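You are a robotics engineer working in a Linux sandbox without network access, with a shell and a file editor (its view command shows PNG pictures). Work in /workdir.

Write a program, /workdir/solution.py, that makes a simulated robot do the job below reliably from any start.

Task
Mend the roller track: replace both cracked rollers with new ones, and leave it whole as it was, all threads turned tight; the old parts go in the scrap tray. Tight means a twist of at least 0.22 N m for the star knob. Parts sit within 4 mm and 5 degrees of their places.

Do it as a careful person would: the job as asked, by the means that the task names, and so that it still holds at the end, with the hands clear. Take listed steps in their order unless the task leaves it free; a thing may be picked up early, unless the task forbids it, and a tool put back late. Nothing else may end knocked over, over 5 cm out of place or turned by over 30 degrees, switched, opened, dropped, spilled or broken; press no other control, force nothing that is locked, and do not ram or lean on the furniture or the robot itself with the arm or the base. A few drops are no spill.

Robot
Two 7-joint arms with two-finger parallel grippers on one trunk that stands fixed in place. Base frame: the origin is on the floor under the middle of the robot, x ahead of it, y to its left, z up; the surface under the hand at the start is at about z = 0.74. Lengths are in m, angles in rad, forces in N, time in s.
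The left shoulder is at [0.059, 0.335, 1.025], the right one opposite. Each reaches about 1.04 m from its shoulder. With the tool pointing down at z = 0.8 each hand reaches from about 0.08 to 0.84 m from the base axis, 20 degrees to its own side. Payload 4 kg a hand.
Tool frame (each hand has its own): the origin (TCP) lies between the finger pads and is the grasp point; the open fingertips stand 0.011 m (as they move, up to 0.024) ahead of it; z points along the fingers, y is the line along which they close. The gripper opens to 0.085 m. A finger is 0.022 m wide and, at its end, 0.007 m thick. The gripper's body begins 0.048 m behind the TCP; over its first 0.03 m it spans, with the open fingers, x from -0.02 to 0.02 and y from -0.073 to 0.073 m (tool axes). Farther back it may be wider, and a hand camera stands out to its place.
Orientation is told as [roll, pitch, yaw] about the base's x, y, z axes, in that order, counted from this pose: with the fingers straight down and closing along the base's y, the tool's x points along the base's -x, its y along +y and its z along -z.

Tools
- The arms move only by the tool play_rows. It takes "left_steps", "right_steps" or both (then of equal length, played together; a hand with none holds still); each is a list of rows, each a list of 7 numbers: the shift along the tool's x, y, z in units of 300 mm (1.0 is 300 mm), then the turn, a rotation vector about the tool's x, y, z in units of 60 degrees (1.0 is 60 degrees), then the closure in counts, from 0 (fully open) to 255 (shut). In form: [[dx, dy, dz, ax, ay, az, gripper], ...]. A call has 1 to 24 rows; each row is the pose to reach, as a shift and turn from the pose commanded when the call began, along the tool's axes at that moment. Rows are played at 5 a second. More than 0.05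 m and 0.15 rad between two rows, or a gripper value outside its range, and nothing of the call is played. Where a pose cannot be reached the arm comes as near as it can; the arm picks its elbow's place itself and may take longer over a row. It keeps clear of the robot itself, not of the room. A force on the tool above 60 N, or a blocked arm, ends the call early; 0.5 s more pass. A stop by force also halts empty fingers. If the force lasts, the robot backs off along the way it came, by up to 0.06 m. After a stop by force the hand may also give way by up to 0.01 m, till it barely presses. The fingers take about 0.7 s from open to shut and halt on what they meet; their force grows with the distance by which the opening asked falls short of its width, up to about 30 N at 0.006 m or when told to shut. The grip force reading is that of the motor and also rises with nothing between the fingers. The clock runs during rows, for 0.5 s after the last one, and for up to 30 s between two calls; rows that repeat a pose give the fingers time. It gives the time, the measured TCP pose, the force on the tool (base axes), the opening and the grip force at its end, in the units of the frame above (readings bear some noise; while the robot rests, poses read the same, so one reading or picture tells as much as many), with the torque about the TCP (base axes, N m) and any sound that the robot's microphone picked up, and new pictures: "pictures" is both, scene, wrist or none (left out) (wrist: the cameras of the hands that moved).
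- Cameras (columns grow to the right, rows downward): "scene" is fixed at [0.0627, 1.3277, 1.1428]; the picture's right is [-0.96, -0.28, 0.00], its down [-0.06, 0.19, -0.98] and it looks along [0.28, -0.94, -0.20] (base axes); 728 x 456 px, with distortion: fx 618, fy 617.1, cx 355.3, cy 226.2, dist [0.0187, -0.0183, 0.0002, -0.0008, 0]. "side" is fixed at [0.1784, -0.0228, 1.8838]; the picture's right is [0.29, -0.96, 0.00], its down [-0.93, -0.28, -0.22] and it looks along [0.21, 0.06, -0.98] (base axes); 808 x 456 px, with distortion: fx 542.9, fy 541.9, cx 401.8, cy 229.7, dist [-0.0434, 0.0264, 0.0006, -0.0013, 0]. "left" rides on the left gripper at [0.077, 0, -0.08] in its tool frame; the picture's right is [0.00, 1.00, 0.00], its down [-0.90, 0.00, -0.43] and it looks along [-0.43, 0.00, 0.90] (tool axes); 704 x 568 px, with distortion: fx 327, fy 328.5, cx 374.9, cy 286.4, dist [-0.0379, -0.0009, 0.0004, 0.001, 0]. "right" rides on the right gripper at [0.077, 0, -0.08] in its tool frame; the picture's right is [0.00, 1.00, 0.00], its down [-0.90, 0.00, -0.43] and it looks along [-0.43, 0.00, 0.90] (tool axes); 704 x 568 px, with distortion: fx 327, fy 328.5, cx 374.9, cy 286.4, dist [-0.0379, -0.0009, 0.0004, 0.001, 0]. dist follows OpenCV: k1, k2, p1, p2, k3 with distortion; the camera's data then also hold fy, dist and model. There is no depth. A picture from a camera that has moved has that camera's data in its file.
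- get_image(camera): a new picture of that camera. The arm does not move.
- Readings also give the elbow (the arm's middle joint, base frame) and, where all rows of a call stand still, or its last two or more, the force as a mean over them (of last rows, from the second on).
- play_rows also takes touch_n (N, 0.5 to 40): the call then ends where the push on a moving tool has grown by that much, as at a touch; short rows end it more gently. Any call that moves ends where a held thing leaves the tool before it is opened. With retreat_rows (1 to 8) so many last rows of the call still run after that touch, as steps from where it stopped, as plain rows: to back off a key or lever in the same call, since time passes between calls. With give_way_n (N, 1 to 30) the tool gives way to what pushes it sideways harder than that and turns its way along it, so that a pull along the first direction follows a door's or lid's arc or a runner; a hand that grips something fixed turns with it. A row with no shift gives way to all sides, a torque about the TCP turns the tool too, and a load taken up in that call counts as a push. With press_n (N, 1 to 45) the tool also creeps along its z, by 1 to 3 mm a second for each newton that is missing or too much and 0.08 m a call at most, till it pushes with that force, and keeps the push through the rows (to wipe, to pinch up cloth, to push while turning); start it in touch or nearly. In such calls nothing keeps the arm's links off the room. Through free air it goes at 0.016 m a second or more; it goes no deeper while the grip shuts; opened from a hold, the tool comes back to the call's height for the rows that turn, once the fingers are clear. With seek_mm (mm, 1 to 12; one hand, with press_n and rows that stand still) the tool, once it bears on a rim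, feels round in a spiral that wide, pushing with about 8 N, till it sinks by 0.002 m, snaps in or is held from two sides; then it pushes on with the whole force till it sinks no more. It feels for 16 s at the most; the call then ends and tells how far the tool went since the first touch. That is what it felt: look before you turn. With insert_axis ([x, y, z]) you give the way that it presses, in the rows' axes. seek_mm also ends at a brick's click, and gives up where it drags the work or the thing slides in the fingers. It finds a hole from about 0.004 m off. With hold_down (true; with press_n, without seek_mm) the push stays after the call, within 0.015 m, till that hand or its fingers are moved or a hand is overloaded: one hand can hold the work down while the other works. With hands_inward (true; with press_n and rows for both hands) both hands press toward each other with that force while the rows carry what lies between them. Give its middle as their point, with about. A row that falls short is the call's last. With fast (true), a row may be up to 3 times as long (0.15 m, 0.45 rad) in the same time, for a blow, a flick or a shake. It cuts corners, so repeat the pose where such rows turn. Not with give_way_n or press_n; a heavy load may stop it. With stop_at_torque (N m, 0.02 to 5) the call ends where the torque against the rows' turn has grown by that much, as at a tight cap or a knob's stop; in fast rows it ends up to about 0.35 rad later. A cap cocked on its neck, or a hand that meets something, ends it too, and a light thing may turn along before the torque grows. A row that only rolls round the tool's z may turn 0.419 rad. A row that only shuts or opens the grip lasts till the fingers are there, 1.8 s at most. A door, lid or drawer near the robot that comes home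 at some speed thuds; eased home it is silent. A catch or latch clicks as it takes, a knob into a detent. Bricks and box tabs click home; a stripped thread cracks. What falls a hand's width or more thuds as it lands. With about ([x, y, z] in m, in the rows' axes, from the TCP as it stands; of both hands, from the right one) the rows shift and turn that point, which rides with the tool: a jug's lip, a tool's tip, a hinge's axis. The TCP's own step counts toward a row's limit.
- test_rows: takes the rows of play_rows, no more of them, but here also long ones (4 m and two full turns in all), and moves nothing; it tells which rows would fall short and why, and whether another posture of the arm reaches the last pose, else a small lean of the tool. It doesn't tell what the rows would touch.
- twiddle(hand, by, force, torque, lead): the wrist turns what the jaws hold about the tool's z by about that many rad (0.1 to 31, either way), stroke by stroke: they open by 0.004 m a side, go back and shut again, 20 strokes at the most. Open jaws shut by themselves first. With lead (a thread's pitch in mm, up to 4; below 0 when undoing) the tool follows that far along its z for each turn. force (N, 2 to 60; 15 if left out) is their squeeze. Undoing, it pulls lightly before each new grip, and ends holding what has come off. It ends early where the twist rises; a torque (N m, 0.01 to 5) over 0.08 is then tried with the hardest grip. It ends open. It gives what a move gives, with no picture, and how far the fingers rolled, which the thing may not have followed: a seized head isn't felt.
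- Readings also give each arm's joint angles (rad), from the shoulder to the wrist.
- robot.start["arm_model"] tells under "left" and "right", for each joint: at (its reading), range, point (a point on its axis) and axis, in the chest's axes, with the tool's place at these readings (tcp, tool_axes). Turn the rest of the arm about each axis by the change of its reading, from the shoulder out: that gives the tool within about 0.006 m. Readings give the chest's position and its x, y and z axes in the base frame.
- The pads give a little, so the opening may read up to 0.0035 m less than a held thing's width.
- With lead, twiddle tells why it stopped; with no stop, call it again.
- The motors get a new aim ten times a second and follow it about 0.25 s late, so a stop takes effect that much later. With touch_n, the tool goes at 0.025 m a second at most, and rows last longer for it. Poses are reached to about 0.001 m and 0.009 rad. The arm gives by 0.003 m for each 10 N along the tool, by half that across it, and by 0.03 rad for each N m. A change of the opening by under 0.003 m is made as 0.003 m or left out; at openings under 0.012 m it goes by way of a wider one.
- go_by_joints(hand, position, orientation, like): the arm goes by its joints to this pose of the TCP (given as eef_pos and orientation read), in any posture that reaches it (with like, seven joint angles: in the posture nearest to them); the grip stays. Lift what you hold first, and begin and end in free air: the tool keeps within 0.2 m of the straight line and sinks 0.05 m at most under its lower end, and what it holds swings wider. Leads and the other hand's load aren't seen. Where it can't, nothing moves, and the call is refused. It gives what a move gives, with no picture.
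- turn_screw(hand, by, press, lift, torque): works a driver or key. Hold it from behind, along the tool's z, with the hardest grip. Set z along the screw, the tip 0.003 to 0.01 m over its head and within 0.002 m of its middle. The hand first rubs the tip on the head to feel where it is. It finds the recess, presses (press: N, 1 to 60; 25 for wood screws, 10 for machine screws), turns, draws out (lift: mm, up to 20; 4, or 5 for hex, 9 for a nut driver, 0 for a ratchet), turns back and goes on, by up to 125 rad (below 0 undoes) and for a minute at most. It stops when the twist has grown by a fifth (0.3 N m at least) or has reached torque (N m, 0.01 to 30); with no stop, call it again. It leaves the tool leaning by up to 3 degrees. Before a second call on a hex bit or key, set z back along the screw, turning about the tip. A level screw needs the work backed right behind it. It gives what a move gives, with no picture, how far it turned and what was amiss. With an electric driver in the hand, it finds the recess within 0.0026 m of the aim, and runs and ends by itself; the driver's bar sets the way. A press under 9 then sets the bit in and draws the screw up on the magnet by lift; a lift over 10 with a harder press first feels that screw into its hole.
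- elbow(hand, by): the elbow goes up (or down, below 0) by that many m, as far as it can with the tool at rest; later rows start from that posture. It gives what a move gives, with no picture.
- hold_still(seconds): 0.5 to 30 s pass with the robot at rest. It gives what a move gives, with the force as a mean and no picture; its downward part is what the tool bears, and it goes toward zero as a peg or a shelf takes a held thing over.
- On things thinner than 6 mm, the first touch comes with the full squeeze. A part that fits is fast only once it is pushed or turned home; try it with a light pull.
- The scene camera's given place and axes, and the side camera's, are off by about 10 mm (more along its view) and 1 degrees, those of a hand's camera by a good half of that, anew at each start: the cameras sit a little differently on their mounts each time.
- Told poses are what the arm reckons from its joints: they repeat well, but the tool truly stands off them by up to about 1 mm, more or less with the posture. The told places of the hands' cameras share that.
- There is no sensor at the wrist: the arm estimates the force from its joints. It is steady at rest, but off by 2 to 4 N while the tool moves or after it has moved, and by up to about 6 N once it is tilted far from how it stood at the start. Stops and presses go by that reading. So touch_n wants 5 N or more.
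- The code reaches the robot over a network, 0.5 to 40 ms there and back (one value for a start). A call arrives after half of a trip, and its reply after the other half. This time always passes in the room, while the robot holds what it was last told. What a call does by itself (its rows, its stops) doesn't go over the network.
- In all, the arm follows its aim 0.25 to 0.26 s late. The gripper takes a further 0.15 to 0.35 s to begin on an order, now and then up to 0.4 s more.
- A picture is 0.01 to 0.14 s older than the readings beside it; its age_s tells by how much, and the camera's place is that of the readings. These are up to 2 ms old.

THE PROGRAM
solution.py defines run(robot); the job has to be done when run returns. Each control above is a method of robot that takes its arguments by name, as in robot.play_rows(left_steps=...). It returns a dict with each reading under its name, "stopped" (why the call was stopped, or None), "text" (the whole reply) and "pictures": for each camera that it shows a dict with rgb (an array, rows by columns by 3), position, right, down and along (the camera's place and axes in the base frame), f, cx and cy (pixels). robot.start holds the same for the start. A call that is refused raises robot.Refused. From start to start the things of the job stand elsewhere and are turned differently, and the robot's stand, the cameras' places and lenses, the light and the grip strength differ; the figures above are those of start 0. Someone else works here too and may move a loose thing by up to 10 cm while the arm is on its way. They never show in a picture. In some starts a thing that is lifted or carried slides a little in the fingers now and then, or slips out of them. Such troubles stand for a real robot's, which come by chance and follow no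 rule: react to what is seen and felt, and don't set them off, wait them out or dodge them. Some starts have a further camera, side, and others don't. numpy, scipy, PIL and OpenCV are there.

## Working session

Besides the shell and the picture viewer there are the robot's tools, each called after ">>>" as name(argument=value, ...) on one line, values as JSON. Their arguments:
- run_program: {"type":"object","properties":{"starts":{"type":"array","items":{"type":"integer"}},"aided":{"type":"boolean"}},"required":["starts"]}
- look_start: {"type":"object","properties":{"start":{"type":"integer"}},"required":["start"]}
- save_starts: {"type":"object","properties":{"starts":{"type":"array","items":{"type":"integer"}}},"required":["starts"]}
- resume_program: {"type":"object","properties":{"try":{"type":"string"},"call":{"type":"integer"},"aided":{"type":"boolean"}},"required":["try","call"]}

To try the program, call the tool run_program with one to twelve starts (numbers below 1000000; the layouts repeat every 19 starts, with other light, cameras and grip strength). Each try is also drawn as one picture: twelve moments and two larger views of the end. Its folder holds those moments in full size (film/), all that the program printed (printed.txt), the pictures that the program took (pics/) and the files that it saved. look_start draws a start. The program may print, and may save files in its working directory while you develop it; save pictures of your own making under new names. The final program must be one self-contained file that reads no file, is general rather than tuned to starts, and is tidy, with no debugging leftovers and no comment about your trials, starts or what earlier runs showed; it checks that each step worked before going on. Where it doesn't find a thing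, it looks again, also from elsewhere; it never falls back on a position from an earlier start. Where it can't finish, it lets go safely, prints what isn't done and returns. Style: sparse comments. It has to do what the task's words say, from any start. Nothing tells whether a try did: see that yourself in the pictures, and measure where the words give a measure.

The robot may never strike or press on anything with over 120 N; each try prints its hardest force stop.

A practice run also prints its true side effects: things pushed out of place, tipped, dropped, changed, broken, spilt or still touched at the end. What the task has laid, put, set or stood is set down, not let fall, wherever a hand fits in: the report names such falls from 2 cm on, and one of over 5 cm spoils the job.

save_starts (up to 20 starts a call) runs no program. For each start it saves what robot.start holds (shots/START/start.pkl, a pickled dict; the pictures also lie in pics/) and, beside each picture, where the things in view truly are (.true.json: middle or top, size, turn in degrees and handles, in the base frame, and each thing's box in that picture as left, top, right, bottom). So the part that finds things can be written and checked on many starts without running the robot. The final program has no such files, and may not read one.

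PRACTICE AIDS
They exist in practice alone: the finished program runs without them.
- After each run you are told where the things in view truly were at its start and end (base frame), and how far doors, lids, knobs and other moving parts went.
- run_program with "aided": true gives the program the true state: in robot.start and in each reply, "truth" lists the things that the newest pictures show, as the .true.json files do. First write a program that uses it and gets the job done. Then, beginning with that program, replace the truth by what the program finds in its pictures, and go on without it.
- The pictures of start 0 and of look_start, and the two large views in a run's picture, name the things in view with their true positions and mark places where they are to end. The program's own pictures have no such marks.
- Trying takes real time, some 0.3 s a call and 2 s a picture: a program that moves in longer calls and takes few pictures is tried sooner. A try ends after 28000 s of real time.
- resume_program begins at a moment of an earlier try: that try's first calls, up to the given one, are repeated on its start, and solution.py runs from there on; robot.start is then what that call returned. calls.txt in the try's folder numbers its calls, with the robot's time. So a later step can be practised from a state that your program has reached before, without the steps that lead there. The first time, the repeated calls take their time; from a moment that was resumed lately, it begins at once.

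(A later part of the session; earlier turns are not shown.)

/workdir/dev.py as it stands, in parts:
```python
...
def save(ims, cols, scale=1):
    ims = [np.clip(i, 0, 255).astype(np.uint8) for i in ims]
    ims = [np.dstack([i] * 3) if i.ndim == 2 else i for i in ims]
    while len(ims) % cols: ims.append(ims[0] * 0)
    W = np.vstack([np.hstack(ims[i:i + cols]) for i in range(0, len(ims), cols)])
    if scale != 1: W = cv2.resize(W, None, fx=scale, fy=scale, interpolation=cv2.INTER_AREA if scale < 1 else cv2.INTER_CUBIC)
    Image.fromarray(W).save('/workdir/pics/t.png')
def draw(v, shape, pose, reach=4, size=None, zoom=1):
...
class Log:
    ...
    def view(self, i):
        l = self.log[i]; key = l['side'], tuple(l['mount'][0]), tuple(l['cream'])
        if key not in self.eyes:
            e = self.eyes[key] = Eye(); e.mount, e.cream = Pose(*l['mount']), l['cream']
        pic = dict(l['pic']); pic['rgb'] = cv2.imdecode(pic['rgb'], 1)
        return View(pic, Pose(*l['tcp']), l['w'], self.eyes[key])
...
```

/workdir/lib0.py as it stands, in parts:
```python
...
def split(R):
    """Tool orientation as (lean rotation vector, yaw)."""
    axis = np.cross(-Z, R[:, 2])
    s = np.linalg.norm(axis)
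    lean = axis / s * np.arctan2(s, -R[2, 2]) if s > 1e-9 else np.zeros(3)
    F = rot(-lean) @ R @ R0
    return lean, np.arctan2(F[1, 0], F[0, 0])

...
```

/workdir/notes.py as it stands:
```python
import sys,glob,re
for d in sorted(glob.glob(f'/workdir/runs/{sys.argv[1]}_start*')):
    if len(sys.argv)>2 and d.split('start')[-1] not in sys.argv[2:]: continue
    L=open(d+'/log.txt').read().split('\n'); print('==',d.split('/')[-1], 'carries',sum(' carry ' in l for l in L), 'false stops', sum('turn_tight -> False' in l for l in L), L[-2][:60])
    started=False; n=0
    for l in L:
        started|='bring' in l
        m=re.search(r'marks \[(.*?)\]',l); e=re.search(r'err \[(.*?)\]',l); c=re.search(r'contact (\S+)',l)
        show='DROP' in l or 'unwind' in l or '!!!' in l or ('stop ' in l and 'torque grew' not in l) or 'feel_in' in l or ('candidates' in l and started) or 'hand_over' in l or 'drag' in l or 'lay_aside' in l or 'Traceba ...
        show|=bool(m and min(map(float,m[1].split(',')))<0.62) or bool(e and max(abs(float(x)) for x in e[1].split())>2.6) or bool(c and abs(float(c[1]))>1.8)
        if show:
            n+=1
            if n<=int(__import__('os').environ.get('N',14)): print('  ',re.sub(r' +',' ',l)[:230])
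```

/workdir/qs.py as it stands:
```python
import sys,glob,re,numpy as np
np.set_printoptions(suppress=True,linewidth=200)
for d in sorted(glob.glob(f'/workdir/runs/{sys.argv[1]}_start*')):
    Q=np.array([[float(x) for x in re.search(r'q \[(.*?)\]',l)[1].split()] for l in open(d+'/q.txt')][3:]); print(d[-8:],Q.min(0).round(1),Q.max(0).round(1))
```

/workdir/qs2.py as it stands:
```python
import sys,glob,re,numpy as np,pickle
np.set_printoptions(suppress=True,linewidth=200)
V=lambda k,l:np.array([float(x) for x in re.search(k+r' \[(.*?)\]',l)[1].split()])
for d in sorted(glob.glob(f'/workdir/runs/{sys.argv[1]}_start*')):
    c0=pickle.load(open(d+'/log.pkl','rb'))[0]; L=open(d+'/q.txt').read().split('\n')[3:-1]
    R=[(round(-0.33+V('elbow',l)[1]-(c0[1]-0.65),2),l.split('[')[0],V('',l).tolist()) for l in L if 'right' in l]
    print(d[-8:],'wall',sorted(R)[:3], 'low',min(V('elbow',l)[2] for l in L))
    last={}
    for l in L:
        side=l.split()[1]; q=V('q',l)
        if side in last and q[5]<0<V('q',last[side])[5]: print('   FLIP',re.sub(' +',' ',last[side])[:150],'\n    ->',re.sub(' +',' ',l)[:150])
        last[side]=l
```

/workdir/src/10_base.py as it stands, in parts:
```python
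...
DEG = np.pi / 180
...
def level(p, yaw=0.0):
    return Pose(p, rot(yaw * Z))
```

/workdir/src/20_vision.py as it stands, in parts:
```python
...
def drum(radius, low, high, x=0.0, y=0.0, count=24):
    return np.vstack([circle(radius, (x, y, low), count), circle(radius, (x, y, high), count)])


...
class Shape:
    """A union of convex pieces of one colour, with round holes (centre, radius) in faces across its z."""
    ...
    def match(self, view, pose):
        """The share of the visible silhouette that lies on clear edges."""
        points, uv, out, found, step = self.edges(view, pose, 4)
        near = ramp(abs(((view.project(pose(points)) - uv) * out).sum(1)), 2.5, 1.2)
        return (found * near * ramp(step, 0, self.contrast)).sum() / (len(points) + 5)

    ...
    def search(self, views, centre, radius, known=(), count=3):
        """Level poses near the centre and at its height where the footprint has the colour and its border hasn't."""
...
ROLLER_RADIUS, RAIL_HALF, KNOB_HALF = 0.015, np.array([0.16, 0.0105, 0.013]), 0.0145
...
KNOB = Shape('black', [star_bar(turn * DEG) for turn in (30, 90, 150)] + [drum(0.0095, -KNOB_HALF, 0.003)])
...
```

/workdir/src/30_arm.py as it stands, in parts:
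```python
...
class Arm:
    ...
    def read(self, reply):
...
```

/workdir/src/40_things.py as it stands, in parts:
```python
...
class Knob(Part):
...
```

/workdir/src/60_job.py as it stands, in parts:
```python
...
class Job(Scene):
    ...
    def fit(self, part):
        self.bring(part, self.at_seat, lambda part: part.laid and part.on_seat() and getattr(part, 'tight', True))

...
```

>>> run_program(starts=[201,202,203,204,205,206,212,213,214,217,218,219], aided=true)

```text
start 201: the program ran to its end; ended at 1263 s after 828 calls; force stops 0; side effects: none; picture: runs/026_start201/film.png
truly, at the start (base frame, m): roller middle [0.545, 0.21, 0.782], turned -90.0 degrees; roller middle [0.558, 0.507, 0.757], turned -28.0 degrees; roller middle [0.545, 0.106, 0.782], turned -90.0 degrees; roller middle [0.545, 0.054, 0.782], turned -90.0 degrees; roller middle [0.61, 0.277, 0.755], turned 84.0 degrees; roller middle [0.545, -0.05, 0.782], turned -90.0 degrees; guide rail middle [0.445, 0.08, 0.805], turned -90.0 degrees; guide rail middle [0.645, 0.08, 0.805], turned -90.0 degrees; star knob middle [0.445, 0.08, 0.832], turned -90.0 degrees; star knob middle [0.645, 0.08, 0.832], turned -90.0 degrees; cracked roller middle [0.545, 0.158, 0.782], turned -90.0 degrees; cracked roller middle [0.545, 0.002, 0.782], turned -90.0 degrees; track scrap top [0.545, -0.23, 0.744], turned -90.0 degrees; scrap tray middle [0.545, -0.23, 0.757], turned -90.0 degrees; roller cradle middle [0.588, 0.39, 0.756], turned -78.0 degrees
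truly, at the end (base frame, m): roller middle [0.545, 0.21, 0.782], turned -90.0 degrees; roller middle [0.545, 0.158, 0.782], turned -90.0 degrees; roller middle [0.545, 0.106, 0.782], turned -90.0 degrees; roller middle [0.545, 0.054, 0.782], turned -90.0 degrees; roller middle [0.545, 0.002, 0.782], turned 90.0 degrees; roller middle [0.545, -0.05, 0.782], turned -90.0 degrees; guide rail middle [0.445, 0.08, 0.805], turned -90.0 degrees; guide rail middle [0.645, 0.08, 0.805], turned -90.0 degrees; star knob middle [0.445, 0.08, 0.832], turned 84.0 degrees; star knob middle [0.645, 0.08, 0.832], turned 75.0 degrees; cracked roller middle [0.546, -0.253, 0.759], turned -90.0 degrees; cracked roller middle [0.545, -0.205, 0.759], turned -90.0 degrees; track scrap top [0.545, -0.23, 0.744], turned -90.0 degrees; scrap tray middle [0.545, -0.23, 0.757], turned -90.0 degrees; roller cradle middle [0.588, 0.39, 0.756], turned -78.0 degrees

start 202: the program ran to its end; ended at 1251 s after 818 calls; force stops 0; side effects: none; picture: runs/026_start202/film.png
truly, at the start (base frame, m): roller middle [0.495, 0.21, 0.782], turned -90.0 degrees; roller middle [0.477, 0.503, 0.755], turned -81.0 degrees; roller middle [0.495, 0.106, 0.782], turned -90.0 degrees; roller middle [0.495, 0.054, 0.782], turned -90.0 degrees; roller middle [0.544, 0.3, 0.766], turned -78.0 degrees; roller middle [0.495, -0.05, 0.782], turned -90.0 degrees; guide rail middle [0.395, 0.08, 0.805], turned -90.0 degrees; guide rail middle [0.595, 0.08, 0.805], turned -90.0 degrees; star knob middle [0.395, 0.08, 0.832], turned -90.0 degrees; star knob middle [0.595, 0.08, 0.832], turned -90.0 degrees; cracked roller middle [0.495, 0.158, 0.782], turned -90.0 degrees; cracked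 roller middle [0.495, 0.002, 0.782], turned -90.0 degrees; track scrap top [0.495, -0.23, 0.744], turned -90.0 degrees; scrap tray middle [0.495, -0.23, 0.757], turned -90.0 degrees; roller cradle middle [0.537, 0.331, 0.756], turned -78.0 degrees
truly, at the end (base frame, m): roller middle [0.495, 0.21, 0.782], turned -90.0 degrees; roller middle [0.495, 0.158, 0.782], turned -90.0 degrees; roller middle [0.495, 0.106, 0.782], turned -90.0 degrees; roller middle [0.495, 0.054, 0.782], turned -90.0 degrees; roller middle [0.495, 0.002, 0.782], turned -90.0 degrees; roller middle [0.495, -0.05, 0.782], turned -90.0 degrees; guide rail middle [0.396, 0.08, 0.805], turned -90.0 degrees; guide rail middle [0.596, 0.08, 0.805], turned -90.0 degrees; star knob middle [0.395, 0.08, 0.832], turned 93.0 degrees; star knob middle [0.595, 0.08, 0.832], turned 76.0 degrees; cracked roller middle [0.496, -0.254, 0.759], turned -90.0 degrees; cracked roller middle [0.494, -0.205, 0.759], turned -90.0 degrees; track scrap top [0.495, -0.23, 0.744], turned -90.0 degrees; scrap tray middle [0.495, -0.23, 0.757], turned -90.0 degrees; roller cradle middle [0.537, 0.331, 0.756], turned -78.0 degrees

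start 203: the program ran to its end; ended at 1217 s after 795 calls; force stops 0; side effects: none; picture: runs/026_start203/film.png
truly, at the start (base frame, m): roller middle [0.495, 0.16, 0.782], turned -90.0 degrees; roller middle [0.389, 0.406, 0.755], turned 58.0 degrees; roller middle [0.495, 0.056, 0.782], turned -90.0 degrees; roller middle [0.495, 0.004, 0.782], turned -90.0 degrees; roller middle [0.422, 0.257, 0.766], turned -93.0 degrees; roller middle [0.495, -0.1, 0.782], turned -90.0 degrees; guide rail middle [0.395, 0.03, 0.805], turned -90.0 degrees; guide rail middle [0.595, 0.03, 0.805], turned -90.0 degrees; star knob middle [0.395, 0.03, 0.832], turned -90.0 degrees; star knob middle [0.595, 0.03, 0.832], turned -90.0 degrees; cracked roller middle [0.495, 0.108, 0.782], turned -90.0 degrees; cracked roller middle [0.495, -0.048, 0.782], turned -90.0 degrees; track scrap top [0.495, -0.28, 0.744], turned -90.0 degrees; roller cradle middle [0.424, 0.289, 0.756], turned -93.0 degrees; scrap tray middle [0.495, -0.28, 0.757], turned -90.0 degrees
truly, at the end (base frame, m): roller middle [0.495, 0.16, 0.782], turned -90.0 degrees; roller middle [0.495, 0.109, 0.782], turned 90.0 degrees; roller middle [0.495, 0.056, 0.782], turned -90.0 degrees; roller middle [0.495, 0.004, 0.782], turned -90.0 degrees; roller middle [0.496, -0.048, 0.782], turned -90.0 degrees; roller middle [0.495, -0.1, 0.782], turned -90.0 degrees; guide rail middle [0.395, 0.031, 0.805], turned -90.0 degrees; guide rail middle [0.596, 0.03, 0.805], turned -90.0 degrees; star knob middle [0.395, 0.03, 0.832], turned 91.0 degrees; star knob middle [0.595, 0.03, 0.832], turned -103.0 degrees; cracked roller middle [0.496, -0.255, 0.759], turned -90.0 degrees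; cracked roller middle [0.495, -0.303, 0.759], turned -90.0 degrees; track scrap top [0.495, -0.28, 0.744], turned -90.0 degrees; scrap tray middle [0.495, -0.28, 0.757], turned -90.0 degrees; roller cradle middle [0.424, 0.289, 0.756], turned -93.0 degrees

start 204: the program ran to its end; ended at 1269 s after 811 calls; force stops 0; side effects: none; picture: runs/026_start204/film.png
truly, at the start (base frame, m): roller middle [0.395, 0.21, 0.782], turned -90.0 degrees; roller middle [0.262, 0.302, 0.755], turned -78.0 degrees; roller middle [0.395, 0.106, 0.782], turned -90.0 degrees; roller middle [0.395, 0.054, 0.782], turned -90.0 degrees; roller middle [0.32, 0.365, 0.766], turned -87.0 degrees; roller middle [0.395, -0.05, 0.782], turned -90.0 degrees; guide rail middle [0.295, 0.08, 0.805], turned -90.0 degrees; guide rail middle [0.495, 0.08, 0.805], turned -90.0 degrees; star knob middle [0.295, 0.08, 0.832], turned -90.0 degrees; star knob middle [0.495, 0.08, 0.832], turned -90.0 degrees; cracked roller middle [0.395, 0.158, 0.782], turned -90.0 degrees; cracked roller middle [0.395, 0.002, 0.782], turned -90.0 degrees; track scrap top [0.395, -0.23, 0.744], turned -90.0 degrees; scrap tray middle [0.395, -0.23, 0.757], turned -90.0 degrees; roller cradle middle [0.318, 0.397, 0.756], turned -87.0 degrees; leaflet middle [0.685, 0.155, 0.873], turned -85.0 degrees
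truly, at the end (base frame, m): roller middle [0.395, 0.21, 0.782], turned -90.0 degrees; roller middle [0.395, 0.158, 0.782], turned -90.0 degrees; roller middle [0.395, 0.106, 0.782], turned -90.0 degrees; roller middle [0.395, 0.054, 0.782], turned -90.0 degrees; roller middle [0.394, 0.002, 0.782], turned -90.0 degrees; roller middle [0.395, -0.05, 0.782], turned -90.0 degrees; guide rail middle [0.295, 0.081, 0.805], turned -90.0 degrees; guide rail middle [0.495, 0.08, 0.805], turned -90.0 degrees; star knob middle [0.295, 0.08, 0.832], turned 92.0 degrees; star knob middle [0.495, 0.08, 0.832], turned 81.0 degrees; cracked roller middle [0.396, -0.253, 0.759], turned -90.0 degrees; cracked roller middle [0.396, -0.205, 0.759], turned -91.0 degrees; track scrap top [0.395, -0.23, 0.744], turned -90.0 degrees; scrap tray middle [0.395, -0.23, 0.757], turned -90.0 degrees; roller cradle middle [0.318, 0.398, 0.756], turned -87.0 degrees

start 205: the program ran to its end; ended at 1217 s after 798 calls; force stops 0; side effects: none; picture: runs/026_start205/film.png
truly, at the start (base frame, m): roller middle [0.495, 0.06, 0.782], turned -90.0 degrees; roller middle [0.392, 0.306, 0.755], turned 85.0 degrees; roller middle [0.495, -0.044, 0.782], turned -90.0 degrees; roller middle [0.495, -0.096, 0.782], turned -90.0 degrees; roller middle [0.416, 0.172, 0.766], turned -108.0 degrees; roller middle [0.495, -0.2, 0.782], turned -90.0 degrees; guide rail middle [0.395, -0.07, 0.805], turned -90.0 degrees; guide rail middle [0.595, -0.07, 0.805], turned -90.0 degrees; star knob middle [0.395, -0.07, 0.832], turned -90.0 degrees; star knob middle [0.595, -0.07, 0.832], turned -90.0 degrees; cracked roller middle [0.495, 0.008, 0.782], turned -90.0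 degrees; cracked roller middle [0.495, -0.148, 0.782], turned -90.0 degrees; track scrap top [0.495, -0.38, 0.744], turned -90.0 degrees; roller cradle middle [0.427, 0.203, 0.756], turned -108.0 degrees; scrap tray middle [0.495, -0.38, 0.757], turned -90.0 degrees
truly, at the end (base frame, m): roller middle [0.495, 0.06, 0.782], turned -90.0 degrees; roller middle [0.495, 0.008, 0.782], turned 90.0 degrees; roller middle [0.495, -0.044, 0.782], turned -90.0 degrees; roller middle [0.495, -0.096, 0.782], turned -90.0 degrees; roller middle [0.496, -0.148, 0.782], turned -90.0 degrees; roller middle [0.495, -0.2, 0.782], turned -90.0 degrees; guide rail middle [0.395, -0.069, 0.805], turned -90.0 degrees; guide rail middle [0.596, -0.07, 0.805], turned -90.0 degrees; star knob middle [0.395, -0.07, 0.832], turned 87.0 degrees; star knob middle [0.595, -0.07, 0.832], turned -119.0 degrees; cracked roller middle [0.494, -0.355, 0.759], turned -90.0 degrees; cracked roller middle [0.494, -0.405, 0.759], turned -90.0 degrees; track scrap top [0.495, -0.38, 0.744], turned -90.0 degrees; scrap tray middle [0.495, -0.38, 0.757], turned -90.0 degrees; roller cradle middle [0.427, 0.203, 0.756], turned -108.0 degrees

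start 206: the program ran to its end; ended at 1638 s after 1060 calls; force stops 0; side effects: none; picture: runs/026_start206/film.png
truly, at the start (base frame, m): roller middle [0.645, 0.16, 0.782], turned -90.0 degrees; roller middle [0.643, 0.333, 0.76], turned 8.0 degrees; roller middle [0.645, 0.056, 0.782], turned -90.0 degrees; roller middle [0.645, 0.004, 0.782], turned -90.0 degrees; roller middle [0.785, 0.238, 0.755], turned 179.0 degrees; roller middle [0.645, -0.1, 0.782], turned -90.0 degrees; guide rail middle [0.545, 0.03, 0.805], turned -90.0 degrees; guide rail middle [0.745, 0.03, 0.805], turned -90.0 degrees; star knob middle [0.545, 0.03, 0.832], turned -90.0 degrees; star knob middle [0.745, 0.03, 0.832], turned -90.0 degrees; cracked roller middle [0.645, 0.108, 0.782], turned -90.0 degrees; cracked roller middle [0.645, -0.048, 0.782], turned -90.0 degrees; track scrap top [0.645, -0.28, 0.744], turned -90.0 degrees; roller cradle middle [0.615, 0.33, 0.756], turned -88.0 degrees; scrap tray middle [0.645, -0.28, 0.757], turned -90.0 degrees
truly, at the end (base frame, m): roller middle [0.645, 0.16, 0.782], turned -90.0 degrees; roller middle [0.645, -0.048, 0.782], turned 90.0 degrees; roller middle [0.645, 0.056, 0.782], turned -90.0 degrees; roller middle [0.645, 0.004, 0.782], turned -90.0 degrees; roller middle [0.644, 0.108, 0.782], turned -90.0 degrees; roller middle [0.645, -0.1, 0.782], turned -90.0 degrees; guide rail middle [0.546, 0.03, 0.805], turned -90.0 degrees; guide rail middle [0.745, 0.03, 0.805], turned -90.0 degrees; star knob middle [0.545, 0.03, 0.832], turned 77.0 degrees; star knob middle [0.745, 0.03, 0.832], turned -79.0 degrees; cracked roller middle [0.646, -0.256, 0.759], turned -90.0 degrees; cracked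 roller middle [0.646, -0.304, 0.759], turned -90.0 degrees; track scrap top [0.645, -0.28, 0.744], turned -90.0 degrees; roller cradle middle [0.615, 0.33, 0.756], turned -88.0 degrees; scrap tray middle [0.645, -0.28, 0.757], turned -90.0 degrees

start 212: the program ran to its end; ended at 1279 s after 814 calls; force stops 0; side effects: none; picture: runs/026_start212/film.png
truly, at the start (base frame, m): roller middle [0.545, 0.16, 0.782], turned -90.0 degrees; roller middle [0.613, 0.415, 0.755], turned 90.0 degrees; roller middle [0.545, 0.056, 0.782], turned -90.0 degrees; roller middle [0.545, 0.004, 0.782], turned -90.0 degrees; roller middle [0.691, 0.176, 0.755], turned -177.0 degrees; roller middle [0.545, -0.1, 0.782], turned -90.0 degrees; guide rail middle [0.445, 0.03, 0.805], turned -90.0 degrees; guide rail middle [0.645, 0.03, 0.805], turned -90.0 degrees; star knob middle [0.445, 0.03, 0.832], turned -90.0 degrees; star knob middle [0.645, 0.03, 0.832], turned -90.0 degrees; cracked roller middle [0.545, 0.108, 0.782], turned -90.0 degrees; cracked roller middle [0.545, -0.048, 0.782], turned -90.0 degrees; track scrap top [0.545, -0.28, 0.744], turned -90.0 degrees; roller cradle middle [0.545, 0.33, 0.756], turned -90.0 degrees; scrap tray middle [0.545, -0.28, 0.757], turned -90.0 degrees
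truly, at the end (base frame, m): roller middle [0.545, 0.16, 0.782], turned -90.0 degrees; roller middle [0.545, 0.108, 0.782], turned 90.0 degrees; roller middle [0.545, 0.056, 0.782], turned -90.0 degrees; roller middle [0.545, 0.004, 0.782], turned -90.0 degrees; roller middle [0.546, -0.048, 0.782], turned -90.0 degrees; roller middle [0.545, -0.1, 0.782], turned -90.0 degrees; guide rail middle [0.445, 0.03, 0.805], turned -90.0 degrees; guide rail middle [0.645, 0.03, 0.805], turned -90.0 degrees; star knob middle [0.445, 0.03, 0.832], turned 80.0 degrees; star knob middle [0.645, 0.03, 0.832], turned 73.0 degrees; cracked roller middle [0.546, -0.255, 0.759], turned -90.0 degrees; cracked roller middle [0.545, -0.303, 0.759], turned -90.0 degrees; track scrap top [0.545, -0.28, 0.744], turned -90.0 degrees; scrap tray middle [0.545, -0.28, 0.757], turned -90.0 degrees; roller cradle middle [0.545, 0.33, 0.756], turned -90.0 degrees

start 213: the program ran to its end; ended at 1261 s after 829 calls; force stops 0; side effects: none; picture: runs/026_start213/film.png
truly, at the start (base frame, m): roller middle [0.545, 0.16, 0.782], turned -90.0 degrees; roller middle [0.58, 0.264, 0.755], turned -86.0 degrees; roller middle [0.545, 0.056, 0.782], turned -90.0 degrees; roller middle [0.545, 0.004, 0.782], turned -90.0 degrees; roller middle [0.651, 0.49, 0.757], turned -67.0 degrees; roller middle [0.545, -0.1, 0.782], turned -90.0 degrees; guide rail middle [0.445, 0.03, 0.805], turned -90.0 degrees; guide rail middle [0.645, 0.03, 0.805], turned -90.0 degrees; star knob middle [0.445, 0.03, 0.832], turned -90.0 degrees; star knob middle [0.645, 0.03, 0.832], turned -90.0 degrees; cracked roller middle [0.545, 0.108, 0.782], turned -90.0 degrees; cracked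 roller middle [0.545, -0.048, 0.782], turned -90.0 degrees; track scrap top [0.545, -0.28, 0.744], turned -90.0 degrees; scrap tray middle [0.545, -0.28, 0.757], turned -90.0 degrees
truly, at the end (base frame, m): roller middle [0.545, 0.16, 0.782], turned -90.0 degrees; roller middle [0.545, 0.108, 0.782], turned -90.0 degrees; roller middle [0.545, 0.056, 0.782], turned -90.0 degrees; roller middle [0.545, 0.004, 0.782], turned -90.0 degrees; roller middle [0.545, -0.048, 0.782], turned -90.0 degrees; roller middle [0.545, -0.1, 0.782], turned -90.0 degrees; guide rail middle [0.445, 0.03, 0.805], turned -90.0 degrees; guide rail middle [0.645, 0.03, 0.805], turned -90.0 degrees; star knob middle [0.445, 0.03, 0.832], turned 81.0 degrees; star knob middle [0.645, 0.03, 0.832], turned -106.0 degrees; cracked roller middle [0.545, -0.303, 0.759], turned -90.0 degrees; cracked roller middle [0.546, -0.256, 0.759], turned -90.0 degrees; track scrap top [0.545, -0.28, 0.744], turned -90.0 degrees; scrap tray middle [0.545, -0.28, 0.757], turned -90.0 degrees; roller cradle middle [0.619, 0.371, 0.756], turned -112.0 degrees

start 214: the program ran to its end; ended at 1239 s after 800 calls; force stops 0; side effects: none; picture: runs/026_start214/film.png
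truly, at the start (base frame, m): roller middle [0.545, 0.06, 0.782], turned -90.0 degrees; roller middle [0.535, 0.351, 0.758], turned -114.0 degrees; roller middle [0.545, -0.044, 0.782], turned -90.0 degrees; roller middle [0.545, -0.096, 0.782], turned -90.0 degrees; roller middle [0.575, 0.214, 0.766], turned -66.0 degrees; roller middle [0.545, -0.2, 0.782], turned -90.0 degrees; guide rail middle [0.445, -0.07, 0.805], turned -90.0 degrees; guide rail middle [0.645, -0.07, 0.805], turned -90.0 degrees; star knob middle [0.445, -0.07, 0.832], turned -90.0 degrees; star knob middle [0.645, -0.07, 0.832], turned -90.0 degrees; cracked roller middle [0.545, 0.008, 0.782], turned -90.0 degrees; cracked roller middle [0.545, -0.148, 0.782], turned -90.0 degrees; track scrap top [0.545, -0.38, 0.744], turned -90.0 degrees; scrap tray middle [0.545, -0.38, 0.757], turned -90.0 degrees; roller cradle middle [0.562, 0.243, 0.756], turned -66.0 degrees
truly, at the end (base frame, m): roller middle [0.545, 0.06, 0.782], turned -90.0 degrees; roller middle [0.545, 0.009, 0.782], turned -90.0 degrees; roller middle [0.545, -0.044, 0.782], turned -90.0 degrees; roller middle [0.545, -0.096, 0.782], turned -90.0 degrees; roller middle [0.545, -0.148, 0.782], turned -90.0 degrees; roller middle [0.545, -0.2, 0.782], turned -90.0 degrees; guide rail middle [0.445, -0.069, 0.805], turned -90.0 degrees; guide rail middle [0.646, -0.069, 0.805], turned -90.0 degrees; star knob middle [0.445, -0.07, 0.832], turned -108.0 degrees; star knob middle [0.645, -0.07, 0.832], turned 126.0 degrees; cracked roller middle [0.546, -0.356, 0.759], turned -90.0 degrees; cracked roller middle [0.545, -0.404, 0.759], turned -90.0 degrees; track scrap top [0.545, -0.38, 0.744], turned -90.0 degrees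; scrap tray middle [0.545, -0.38, 0.757], turned -90.0 degrees; roller cradle middle [0.562, 0.243, 0.756], turned -66.0 degrees

start 217: the program ran to its end; ended at 1271 s after 825 calls; force stops 0; side effects: none; picture: runs/026_start217/film.png
truly, at the start (base frame, m): roller middle [0.495, 0.21, 0.782], turned -90.0 degrees; roller middle [0.476, 0.507, 0.755], turned 68.0 degrees; roller middle [0.495, 0.106, 0.782], turned -90.0 degrees; roller middle [0.495, 0.054, 0.782], turned -90.0 degrees; roller middle [0.521, 0.289, 0.755], turned 93.0 degrees; roller middle [0.495, -0.05, 0.782], turned -90.0 degrees; guide rail middle [0.395, 0.08, 0.805], turned -90.0 degrees; guide rail middle [0.595, 0.08, 0.805], turned -90.0 degrees; star knob middle [0.395, 0.08, 0.832], turned -90.0 degrees; star knob middle [0.595, 0.08, 0.832], turned -90.0 degrees; cracked roller middle [0.495, 0.158, 0.782], turned -90.0 degrees; cracked roller middle [0.495, 0.002, 0.782], turned -90.0 degrees; track scrap top [0.495, -0.23, 0.744], turned -90.0 degrees; scrap tray middle [0.495, -0.23, 0.757], turned -90.0 degrees; roller cradle middle [0.474, 0.365, 0.756], turned -86.0 degrees; leaflet middle [0.775, 0.119, 0.873], turned -93.0 degrees
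truly, at the end (base frame, m): roller middle [0.495, 0.21, 0.782], turned -90.0 degrees; roller middle [0.495, 0.002, 0.782], turned 90.0 degrees; roller middle [0.495, 0.106, 0.782], turned -90.0 degrees; roller middle [0.495, 0.054, 0.782], turned -90.0 degrees; roller middle [0.495, 0.158, 0.782], turned 90.0 degrees; roller middle [0.495, -0.05, 0.782], turned -90.0 degrees; guide rail middle [0.395, 0.08, 0.805], turned -90.0 degrees; guide rail middle [0.595, 0.079, 0.805], turned -90.0 degrees; star knob middle [0.395, 0.08, 0.832], turned 83.0 degrees; star knob middle [0.595, 0.08, 0.832], turned 77.0 degrees; cracked roller middle [0.495, -0.205, 0.759], turned -90.0 degrees; cracked roller middle [0.495, -0.253, 0.759], turned -90.0 degrees; track scrap top [0.495, -0.23, 0.744], turned -90.0 degrees; scrap tray middle [0.495, -0.23, 0.757], turned -90.0 degrees; roller cradle middle [0.474, 0.365, 0.756], turned -86.0 degrees

start 218: the program ran to its end; ended at 1298 s after 880 calls; force stops 0; side effects: none; picture: runs/026_start218/film.png
truly, at the start (base frame, m): roller middle [0.445, 0.21, 0.782], turned -90.0 degrees; roller middle [0.336, 0.368, 0.76], turned 172.0 degrees; roller middle [0.445, 0.106, 0.782], turned -90.0 degrees; roller middle [0.445, 0.054, 0.782], turned -90.0 degrees; roller middle [0.601, 0.23, 0.755], turned 12.0 degrees; roller middle [0.445, -0.05, 0.782], turned -90.0 degrees; guide rail middle [0.345, 0.08, 0.805], turned -90.0 degrees; guide rail middle [0.545, 0.08, 0.805], turned -90.0 degrees; star knob middle [0.345, 0.08, 0.832], turned -90.0 degrees; star knob middle [0.545, 0.08, 0.832], turned -90.0 degrees; cracked roller middle [0.445, 0.158, 0.782], turned -90.0 degrees; cracked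 roller middle [0.445, 0.002, 0.782], turned -90.0 degrees; track scrap top [0.445, -0.23, 0.744], turned -90.0 degrees; roller cradle middle [0.37, 0.355, 0.756], turned -94.0 degrees; scrap tray middle [0.445, -0.23, 0.757], turned -90.0 degrees; leaflet middle [0.787, 0.151, 0.873], turned -90.0 degrees
truly, at the end (base frame, m): roller middle [0.445, 0.21, 0.782], turned -90.0 degrees; roller middle [0.445, 0.002, 0.782], turned 90.0 degrees; roller middle [0.445, 0.106, 0.782], turned -90.0 degrees; roller middle [0.445, 0.054, 0.782], turned -90.0 degrees; roller middle [0.444, 0.158, 0.782], turned -90.0 degrees; roller middle [0.445, -0.05, 0.782], turned -90.0 degrees; guide rail middle [0.345, 0.08, 0.805], turned -90.0 degrees; guide rail middle [0.545, 0.08, 0.805], turned -90.0 degrees; star knob middle [0.345, 0.08, 0.832], turned 98.0 degrees; star knob middle [0.545, 0.08, 0.832], turned 78.0 degrees; cracked roller middle [0.445, -0.253, 0.759], turned -90.0 degrees; cracked roller middle [0.445, -0.205, 0.759], turned -90.0 degrees; track scrap top [0.445, -0.23, 0.744], turned -90.0 degrees; scrap tray middle [0.445, -0.23, 0.757], turned -90.0 degrees; roller cradle middle [0.37, 0.355, 0.756], turned -94.0 degrees

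start 219: the program ran to its end; ended at 1251 s after 820 calls; force stops 0; side effects: none; picture: runs/026_start219/film.png
truly, at the start (base frame, m): roller middle [0.495, 0.21, 0.782], turned -90.0 degrees; roller middle [0.441, 0.476, 0.758], turned 145.0 degrees; roller middle [0.495, 0.106, 0.782], turned -90.0 degrees; roller middle [0.495, 0.054, 0.782], turned -90.0 degrees; roller middle [0.458, 0.348, 0.766], turned -92.0 degrees; roller middle [0.495, -0.05, 0.782], turned -90.0 degrees; guide rail middle [0.395, 0.08, 0.805], turned -90.0 degrees; guide rail middle [0.595, 0.08, 0.805], turned -90.0 degrees; star knob middle [0.395, 0.08, 0.832], turned -90.0 degrees; star knob middle [0.595, 0.08, 0.832], turned -90.0 degrees; cracked roller middle [0.495, 0.158, 0.782], turned -90.0 degrees; cracked roller middle [0.495, 0.002, 0.782], turned -90.0 degrees; track scrap top [0.495, -0.23, 0.744], turned -90.0 degrees; roller cradle middle [0.459, 0.38, 0.756], turned -92.0 degrees; scrap tray middle [0.495, -0.23, 0.757], turned -90.0 degrees; leaflet middle [0.796, -0.018, 0.873], turned -82.0 degrees
truly, at the end (base frame, m): roller middle [0.495, 0.21, 0.782], turned -90.0 degrees; roller middle [0.495, 0.158, 0.782], turned 90.0 degrees; roller middle [0.495, 0.106, 0.782], turned -90.0 degrees; roller middle [0.495, 0.054, 0.782], turned -90.0 degrees; roller middle [0.496, 0.002, 0.782], turned -90.0 degrees; roller middle [0.495, -0.05, 0.782], turned -90.0 degrees; guide rail middle [0.395, 0.079, 0.805], turned -90.0 degrees; guide rail middle [0.595, 0.08, 0.805], turned -90.0 degrees; star knob middle [0.395, 0.08, 0.832], turned 92.0 degrees; star knob middle [0.595, 0.08, 0.832], turned 75.0 degrees; cracked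 roller middle [0.495, -0.205, 0.759], turned -90.0 degrees; cracked roller middle [0.495, -0.254, 0.759], turned -90.0 degrees; track scrap top [0.495, -0.23, 0.744], turned -90.0 degrees; roller cradle middle [0.459, 0.38, 0.756], turned -92.0 degrees; scrap tray middle [0.495, -0.23, 0.757], turned -90.0 degrees
```

```bash
cd /workdir && N=10 python3 notes.py 026; python3 qs2.py 026 | cut -c1-110; python3 qs.py 026
```

```text
== 026_start201 carries 12 false stops 1  1263  END 1173 s real
    125 candidates -> 
    594 contact -3.4 hold [-0.3 0.2 12.7] off [-0.1 0.2 -3.4]
    1048 candidates -> [(0.75, [-100, 0, 92], 2), (0.3, [-70, 50, 61], 59)]
== 026_start202 carries 12 false stops 1  1251  END 1184 s real
    1242 candidates -> 
== 026_start203 carries 12 false stops 0  1217  END 1109 s real
    426 located <star knob [-114 -520 15] yaw -149.2 tilt 0.7> marks [0.82, 0.86] err [ 2.9 -1.3 0.6] true yaw -29.0 tilt 0 picture 36
    863 located <star knob [-114 -520 15] yaw -149.4 tilt 0.7> marks [0.82, 0.81] err [ 2.8 -1.2 0.6] true yaw -29.0 tilt 0 picture 98
== 026_start204 carries 12 false stops 0  1269  END 1184 s real
    128 candidates -> 
== 026_start205 carries 12 false stops 0  1217  END 1137 s real
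    0 unwind
    117 candidates -> [(0.31, [94, -9, 88], 57)]
    276 candidates -> 
    1208 candidates -> [(0.69, [100, 0, 92], 1)]
== 026_start206 carries 12 false stops 0  1638  END 1515 s real
    505 contact 2.1 hold [-4.8 0.3 10.6] off [ 0.5 -0.4 2.1]
    682 located <star knob [-115 -419 15] yaw 120.0 tilt 2.1> marks [0.53, 0.7] err [-2.1 -1.1 0.8] true yaw -119.0 tilt 0 picture 46
    1357 contact 2.0 hold [-1.6 0.2 12.8] off [ 0.1 -0.3 2. ]
== 026_start212 carries 12 false stops 0  1278  END 1190 s real
    130 candidates -> [(0.3, [70, -48, 69], 67)]
== 026_start213 carries 12 false stops 1  1261  END 1185 s real
    8 unwind
== 026_start214 carries 12 false stops 0  1239  END 1160 s real
    279 candidates -> 
    279 located <star knob [ 46 -201 15] yaw -118.7 tilt 1.9> marks [0.8, 0.52] err [ 0.8 -0.6 0.8] true yaw 60.0 tilt 0 picture 30
    1051 candidates -> 
    1051 located <star knob [ 45 -200 15] yaw -118.7 tilt 1.0> marks [0.5, 0.78] err [ 0.3 -0.2 0.7] true yaw 60.0 tilt 0 picture 104
== 026_start217 carries 12 false stops 1  1271  END 1184 s real
    896 contact 2.2 hold [ 1.3 -0.1 14.8] off [-0.4 0.2 2.2]
    919 feel_in -> 0.0060
== 026_start218 carries 13 false stops 1  1298  END 1220 s real
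    677 stop left route new roller stopped in row 5 (left hand): the held thing left the tool; the commanded pose is now the at [-0.07 0.224 0.096] w 0.0 post [0.4 0.84 0.94 0.72] q [ 0.41 0.51 0.44 2.05 -0.24 0.84 -0.91]
    679 !!! route Retry it slipped out picture 73
    690 candidates -> [(0.91, [-101, 274, 19], 0)]
    698 candidates -> [(0.95, [-101, 274, 20], 0)]
    743 candidates -> [(0.64, [156, 150, 14], 0)]
== 026_start219 carries 12 false stops 1  1251  END 1155 s real
    1243 candidates -> 
start201 wall [(np.float64(0.18), '828 right play route  ', [0.12, -0.54, 0.11]), (np.float64(0.18), '829 righ
start202 wall [(np.float64(0.17), '804 right play locate rail ', [0.1, -0.55, 0.11]), (np.float64(0.17), '804 
start203 wall [(np.float64(0.16), '410 right play lower star knob ', [-0.11, -0.52, 0.04]), (np.float64(0.16),
start204 wall [(np.float64(0.17), '792 right play locate rail ', [0.05, -0.55, 0.11]), (np.float64(0.17), '792
start205 wall [(np.float64(0.2), '400 right play route star knob ', [-0.11, -0.23, 0.09]), (np.float64(0.23), 
start206 wall [(np.float64(0.14), '493 right play route star knob ', [-0.03, -0.2, 0.04]), (np.float64(0.17), 
start212 wall [(np.float64(0.18), '840 right play locate rail ', [0.11, -0.53, 0.11]), (np.float64(0.18), '840
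start213 wall [(np.float64(0.18), '825 right play locate rail ', [0.12, -0.54, 0.11]), (np.float64(0.18), '825
start214 wall [(np.float64(0.23), '820 right play route  ', [0.06, -0.55, 0.11]), (np.float64(0.23), '821 righ
start217 wall [(np.float64(0.17), '811 right play locate rail ', [0.1, -0.55, 0.11]), (np.float64(0.17), '811 
start218 wall [(np.float64(0.2), '819 right play route  ', [0.06, -0.55, 0.11]), (np.float64(0.2), '820 right 
start219 wall [(np.float64(0.17), '804 right play route  ', [0.1, -0.55, 0.11]), (np.float64(0.17), '805 right
start201 [-0.5  0.2 -1.5  0.6 -1.2  0.4 -2.6] [1.4 1.3 1.3 2.2 1.2 1.7 2.6]
start202 [-0.6  0.2 -1.5  0.7 -1.2  0.5 -2.7] [1.5 1.3 1.5 2.1 1.3 1.7 2.6]
start203 [-0.6  0.2 -1.7  0.7 -0.9  0.4 -2.8] [1.5 1.3 1.2 2.2 1.3 1.7 2.4]
start204 [-0.6 -0.  -1.6  0.7 -0.9  0.4 -2.7] [1.7 1.3 1.1 2.3 1.3 1.8 2.5]
start205 [-0.7  0.1 -1.7  0.7 -1.1  0.3 -2.8] [1.5 1.3 1.5 2.2 1.3 1.6 2.5]
start206 [-0.7  0.2 -1.3  0.6 -1.2  0.4 -2.5] [1.1 1.2 1.1 1.8 1.1 1.6 2.7]
start212 [-0.3  0.2 -1.5  0.6 -1.1  0.4 -2.6] [1.4 1.3 1.4 2.1 1.2 1.7 2.6]
start213 [-0.5 -0.7 -1.6  0.6 -1.1  0.4 -2.7] [2.3 1.3 1.3 2.1 1.3 1.8 2.6]
start214 [-0.5  0.2 -1.6  0.7 -0.9  0.6 -2.8] [1.3 1.3 1.3 1.9 1.3 1.7 2.4]
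start217 [-0.4  0.1 -1.6  0.7 -1.2  0.5 -2.8] [1.5 1.3 1.4 2.1 1.3 1.8 2.5]
start218 [-0.5  0.  -1.5  0.7 -0.9  0.5 -2.7] [1.6 1.3 1.2 2.3 1.2 1.7 2.5]
start219 [-0.6  0.1 -1.6  0.7 -1.2  0.5 -2.7] [1.5 1.3 1.4 2.1 1.3 1.7 2.5]
```

```bash
cd /workdir && cat > t17.py <<'E'
# collect every pair of close knob views with the true position
exec(open('/workdir/dev.py').read())
import re
rows=[]
for d in sorted(glob.glob('/workdir/runs/0[12]*_start*')):
    run=d.split('/')[-1][:3]
    if run not in ('016','017','024','026'): continue
    for l in open(d+'/log.txt'):
        m=re.search(r'located <star knob \[(.*?)\] yaw (\S+) tilt (\S+)> marks \[(.*?)\].*picture (\d+)',l)
        if m: rows.append((min(map(float,m[4].split(','))),run,int(d.split('start')[-1]),int(m[5]),m[1],float(m[2]),float(m[3]),m[4]))
rows.sort(); print(len(rows),np.percentile([r[0] for r in rows],[1,5,25,50]))
ims=[]
for r in [r for r in rows if r[6]<10][:12]:
    print(r); L=Log(r[1],r[2]); pose=level(np.array([float(x) for x in r[4].split()])/1000,r[5]*DEG)
    for i in (r[3]-2,r[3]-1):
        v=L.view(i); ims.append(draw(v,KNOB,pose,size=110,zoom=2))
save(ims,6)
E
python3 t17.py
```

```text
263 [0.51 0.59 0.73 0.78]
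(0.5, '026', 214, 104, '  45 -200   15', -118.7, 1.0, '0.5, 0.78')
(0.52, '026', 214, 30, '  46 -201   15', -118.7, 1.9, '0.8, 0.52')
(0.53, '026', 206, 46, '-115 -419   15', 120.0, 2.1, '0.53, 0.7')
(0.58, '017', 24, 30, '  45 -200   15', -119.1, 0.5, '0.83, 0.58')
(0.58, '017', 24, 96, '  45 -200   15', -119.1, 0.5, '0.58, 0.78')
(0.59, '024', 102, 116, ' 245 -399   15', 120.7, 1.6, '0.59, 0.9')
(0.61, '024', 100, 60, '28 -4 48', -82.4, 9.1, '0.63, 0.61')
(0.63, '024', 100, 54, '28 -3 49', -84.7, 6.7, '0.63, 0.63')
(0.63, '026', 206, 40, ' -34 -201   15', -88.1, 0.8, '0.83, 0.63')
(0.64, '024', 100, 57, '28 -3 49', -82.9, 9.5, '0.66, 0.64')
(0.64, '026', 205, 108, '100   0  92', -58.5, 1.2, '0.85, 0.64')
(0.64, '026', 206, 114, ' -34 -201   15', -88.7, 0.3, '0.64, 0.84')
```

View /workdir/pics/t.png

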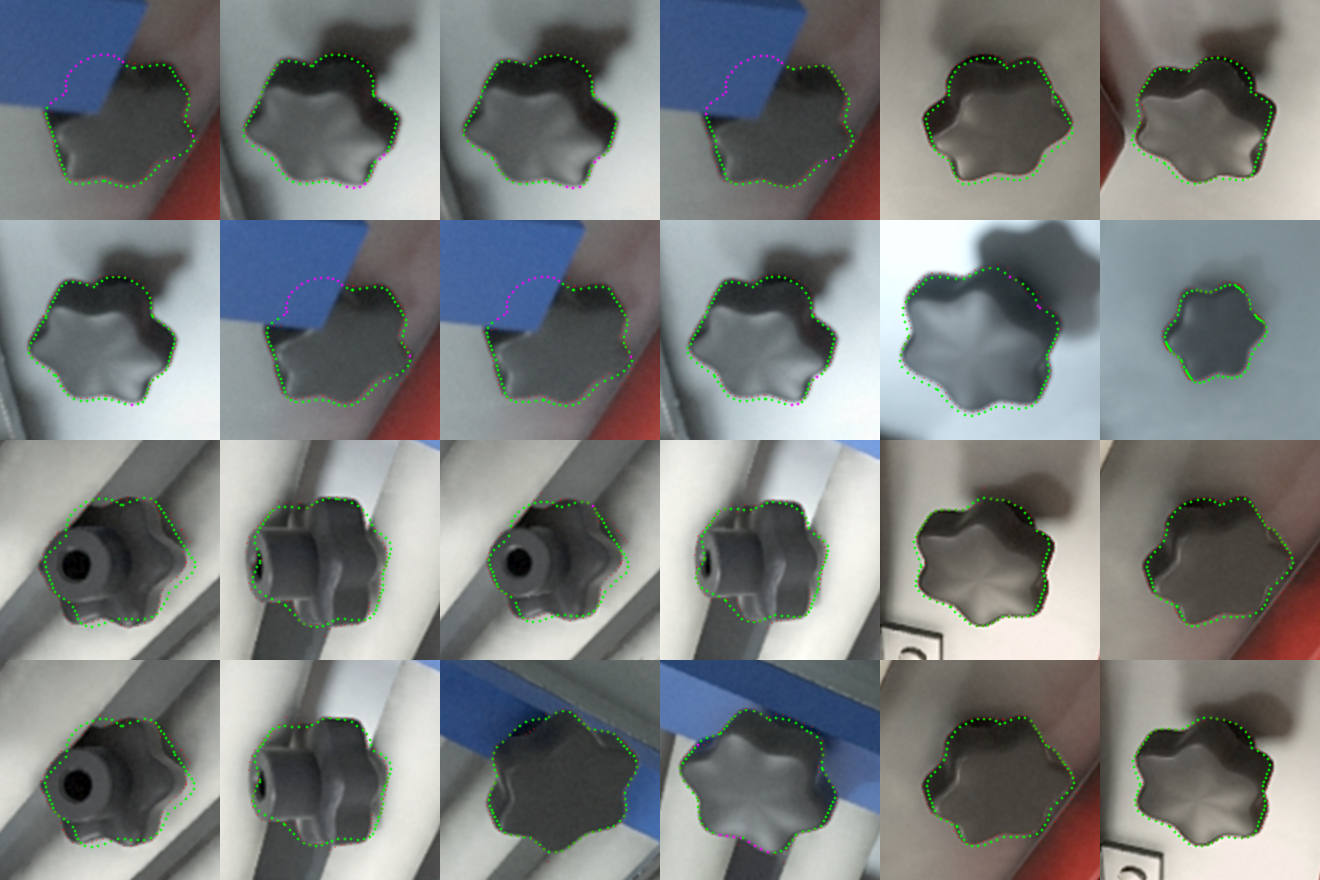

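```bash
cd /workdir && cat > t18.py <<'E'
exec(open('/workdir/dev.py').read())
import re
# cases: (run,start,i) with two consecutive knob views and truth
def cases(runs):
    out=[]
    for d in sorted(glob.glob('/workdir/runs/0[12]*_start*')):
        run=d.split('/')[-1][:3]; s=int(d.split('start')[-1])
        if run not in runs: continue
        L=None
        for l in open(d+'/log.txt'):
            m=re.search(r'located <star knob \[(.*?)\] yaw (\S+) tilt (\S+)> marks \[(.*?)\].*true yaw (\S+) tilt (\S+) picture (\d+)',l)
            if m and float(m[6])<3 and float(m[3])<5:
                L=L or Log(run,s); i=int(m[7])
                out.append(([L.view(i-2),L.view(i-1)],level(np.array([float(x) for x in m[1].split()])/1000,float(m[2])*DEG)))
    return out
C=cases(('026',))[::3]; print(len(C))
def make(peak,valley,low,high,cham,ch_h,power):
    def bar(turn):
        a=np.array([-30,-18,-12,-6,0,6,12,18,30])*DEG
        r=valley+(peak-valley)*((1+np.cos(6*a))/2)**power
        lobe=lambda r:np.c_[r*np.cos(a+turn),r*np.sin(a+turn),0*a]
        return np.vstack([sg*lobe(r-d)+z*Z for sg in(-1,1) for z,d in((low,0),(high-ch_h,0),(high,cham))])
    return Shape('black',[bar(t*DEG) for t in(30,90,150)]+[drum(0.0095,-KNOB_HALF,0.003)])
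def score(sh):
    m=[]
    for V,p in C:
        f=sh.fit(V,p,Knob.doubt,reaches=(4,3)); m.append(np.mean([sh.match(v,f) for v in V]))
    return np.mean(m)
print('old',score(KNOB))
x=np.array([0.0201,0.0162,0.002,0.0135,0.0,0.002,1]); st=np.array([3e-4,4e-4,8e-4,8e-4,8e-4,8e-4,.25]); best=score(make(*x)); print(best)
for it in range(3):
    for k in range(7):
        for sg in (1,-1):
            while True:
                y=x.copy(); y[k]+=sg*st[k]
                if y[4]<0 or y[5]<0: break
                sc=score(make(*y))
                if sc>best+5e-4: x,best=y,sc
                else: break
    print(it,(x*1000).round(2),best,flush=True); st*=0.7
E
time python3 t18.py
```

```text
32
old 0.8090898424172083
0.8090898424172083
0 [  20.7   16.2    2.    13.5    0.     2.  1000. ] 0.8601878852446905
1 [  20.7   16.2    2.    13.5    0.     2.  1000. ] 0.8601878852446905
2 [  20.7   16.2    2.    13.5    0.     2.  1000. ] 0.8601878852446905
real	0m18.930s
user	0m18.068s
sys	0m1.022s
```

```bash
cd /workdir && sed -i '/^print(.old./,$d' t18.py && cat > t19.py <<'E'
exec(open('t18.py').read())
sh=make(.0207,.0162,.002,.0135,0,.002,1)
ims=[]
for V,p in C[:18:3]:
    f=sh.fit(V,p,Knob.doubt,reaches=(4,3))
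    for v in V: ims.append(draw(v,sh,f,size=90,zoom=4))
save(ims,4)
E
python3 t19.py
```

```text
32
```

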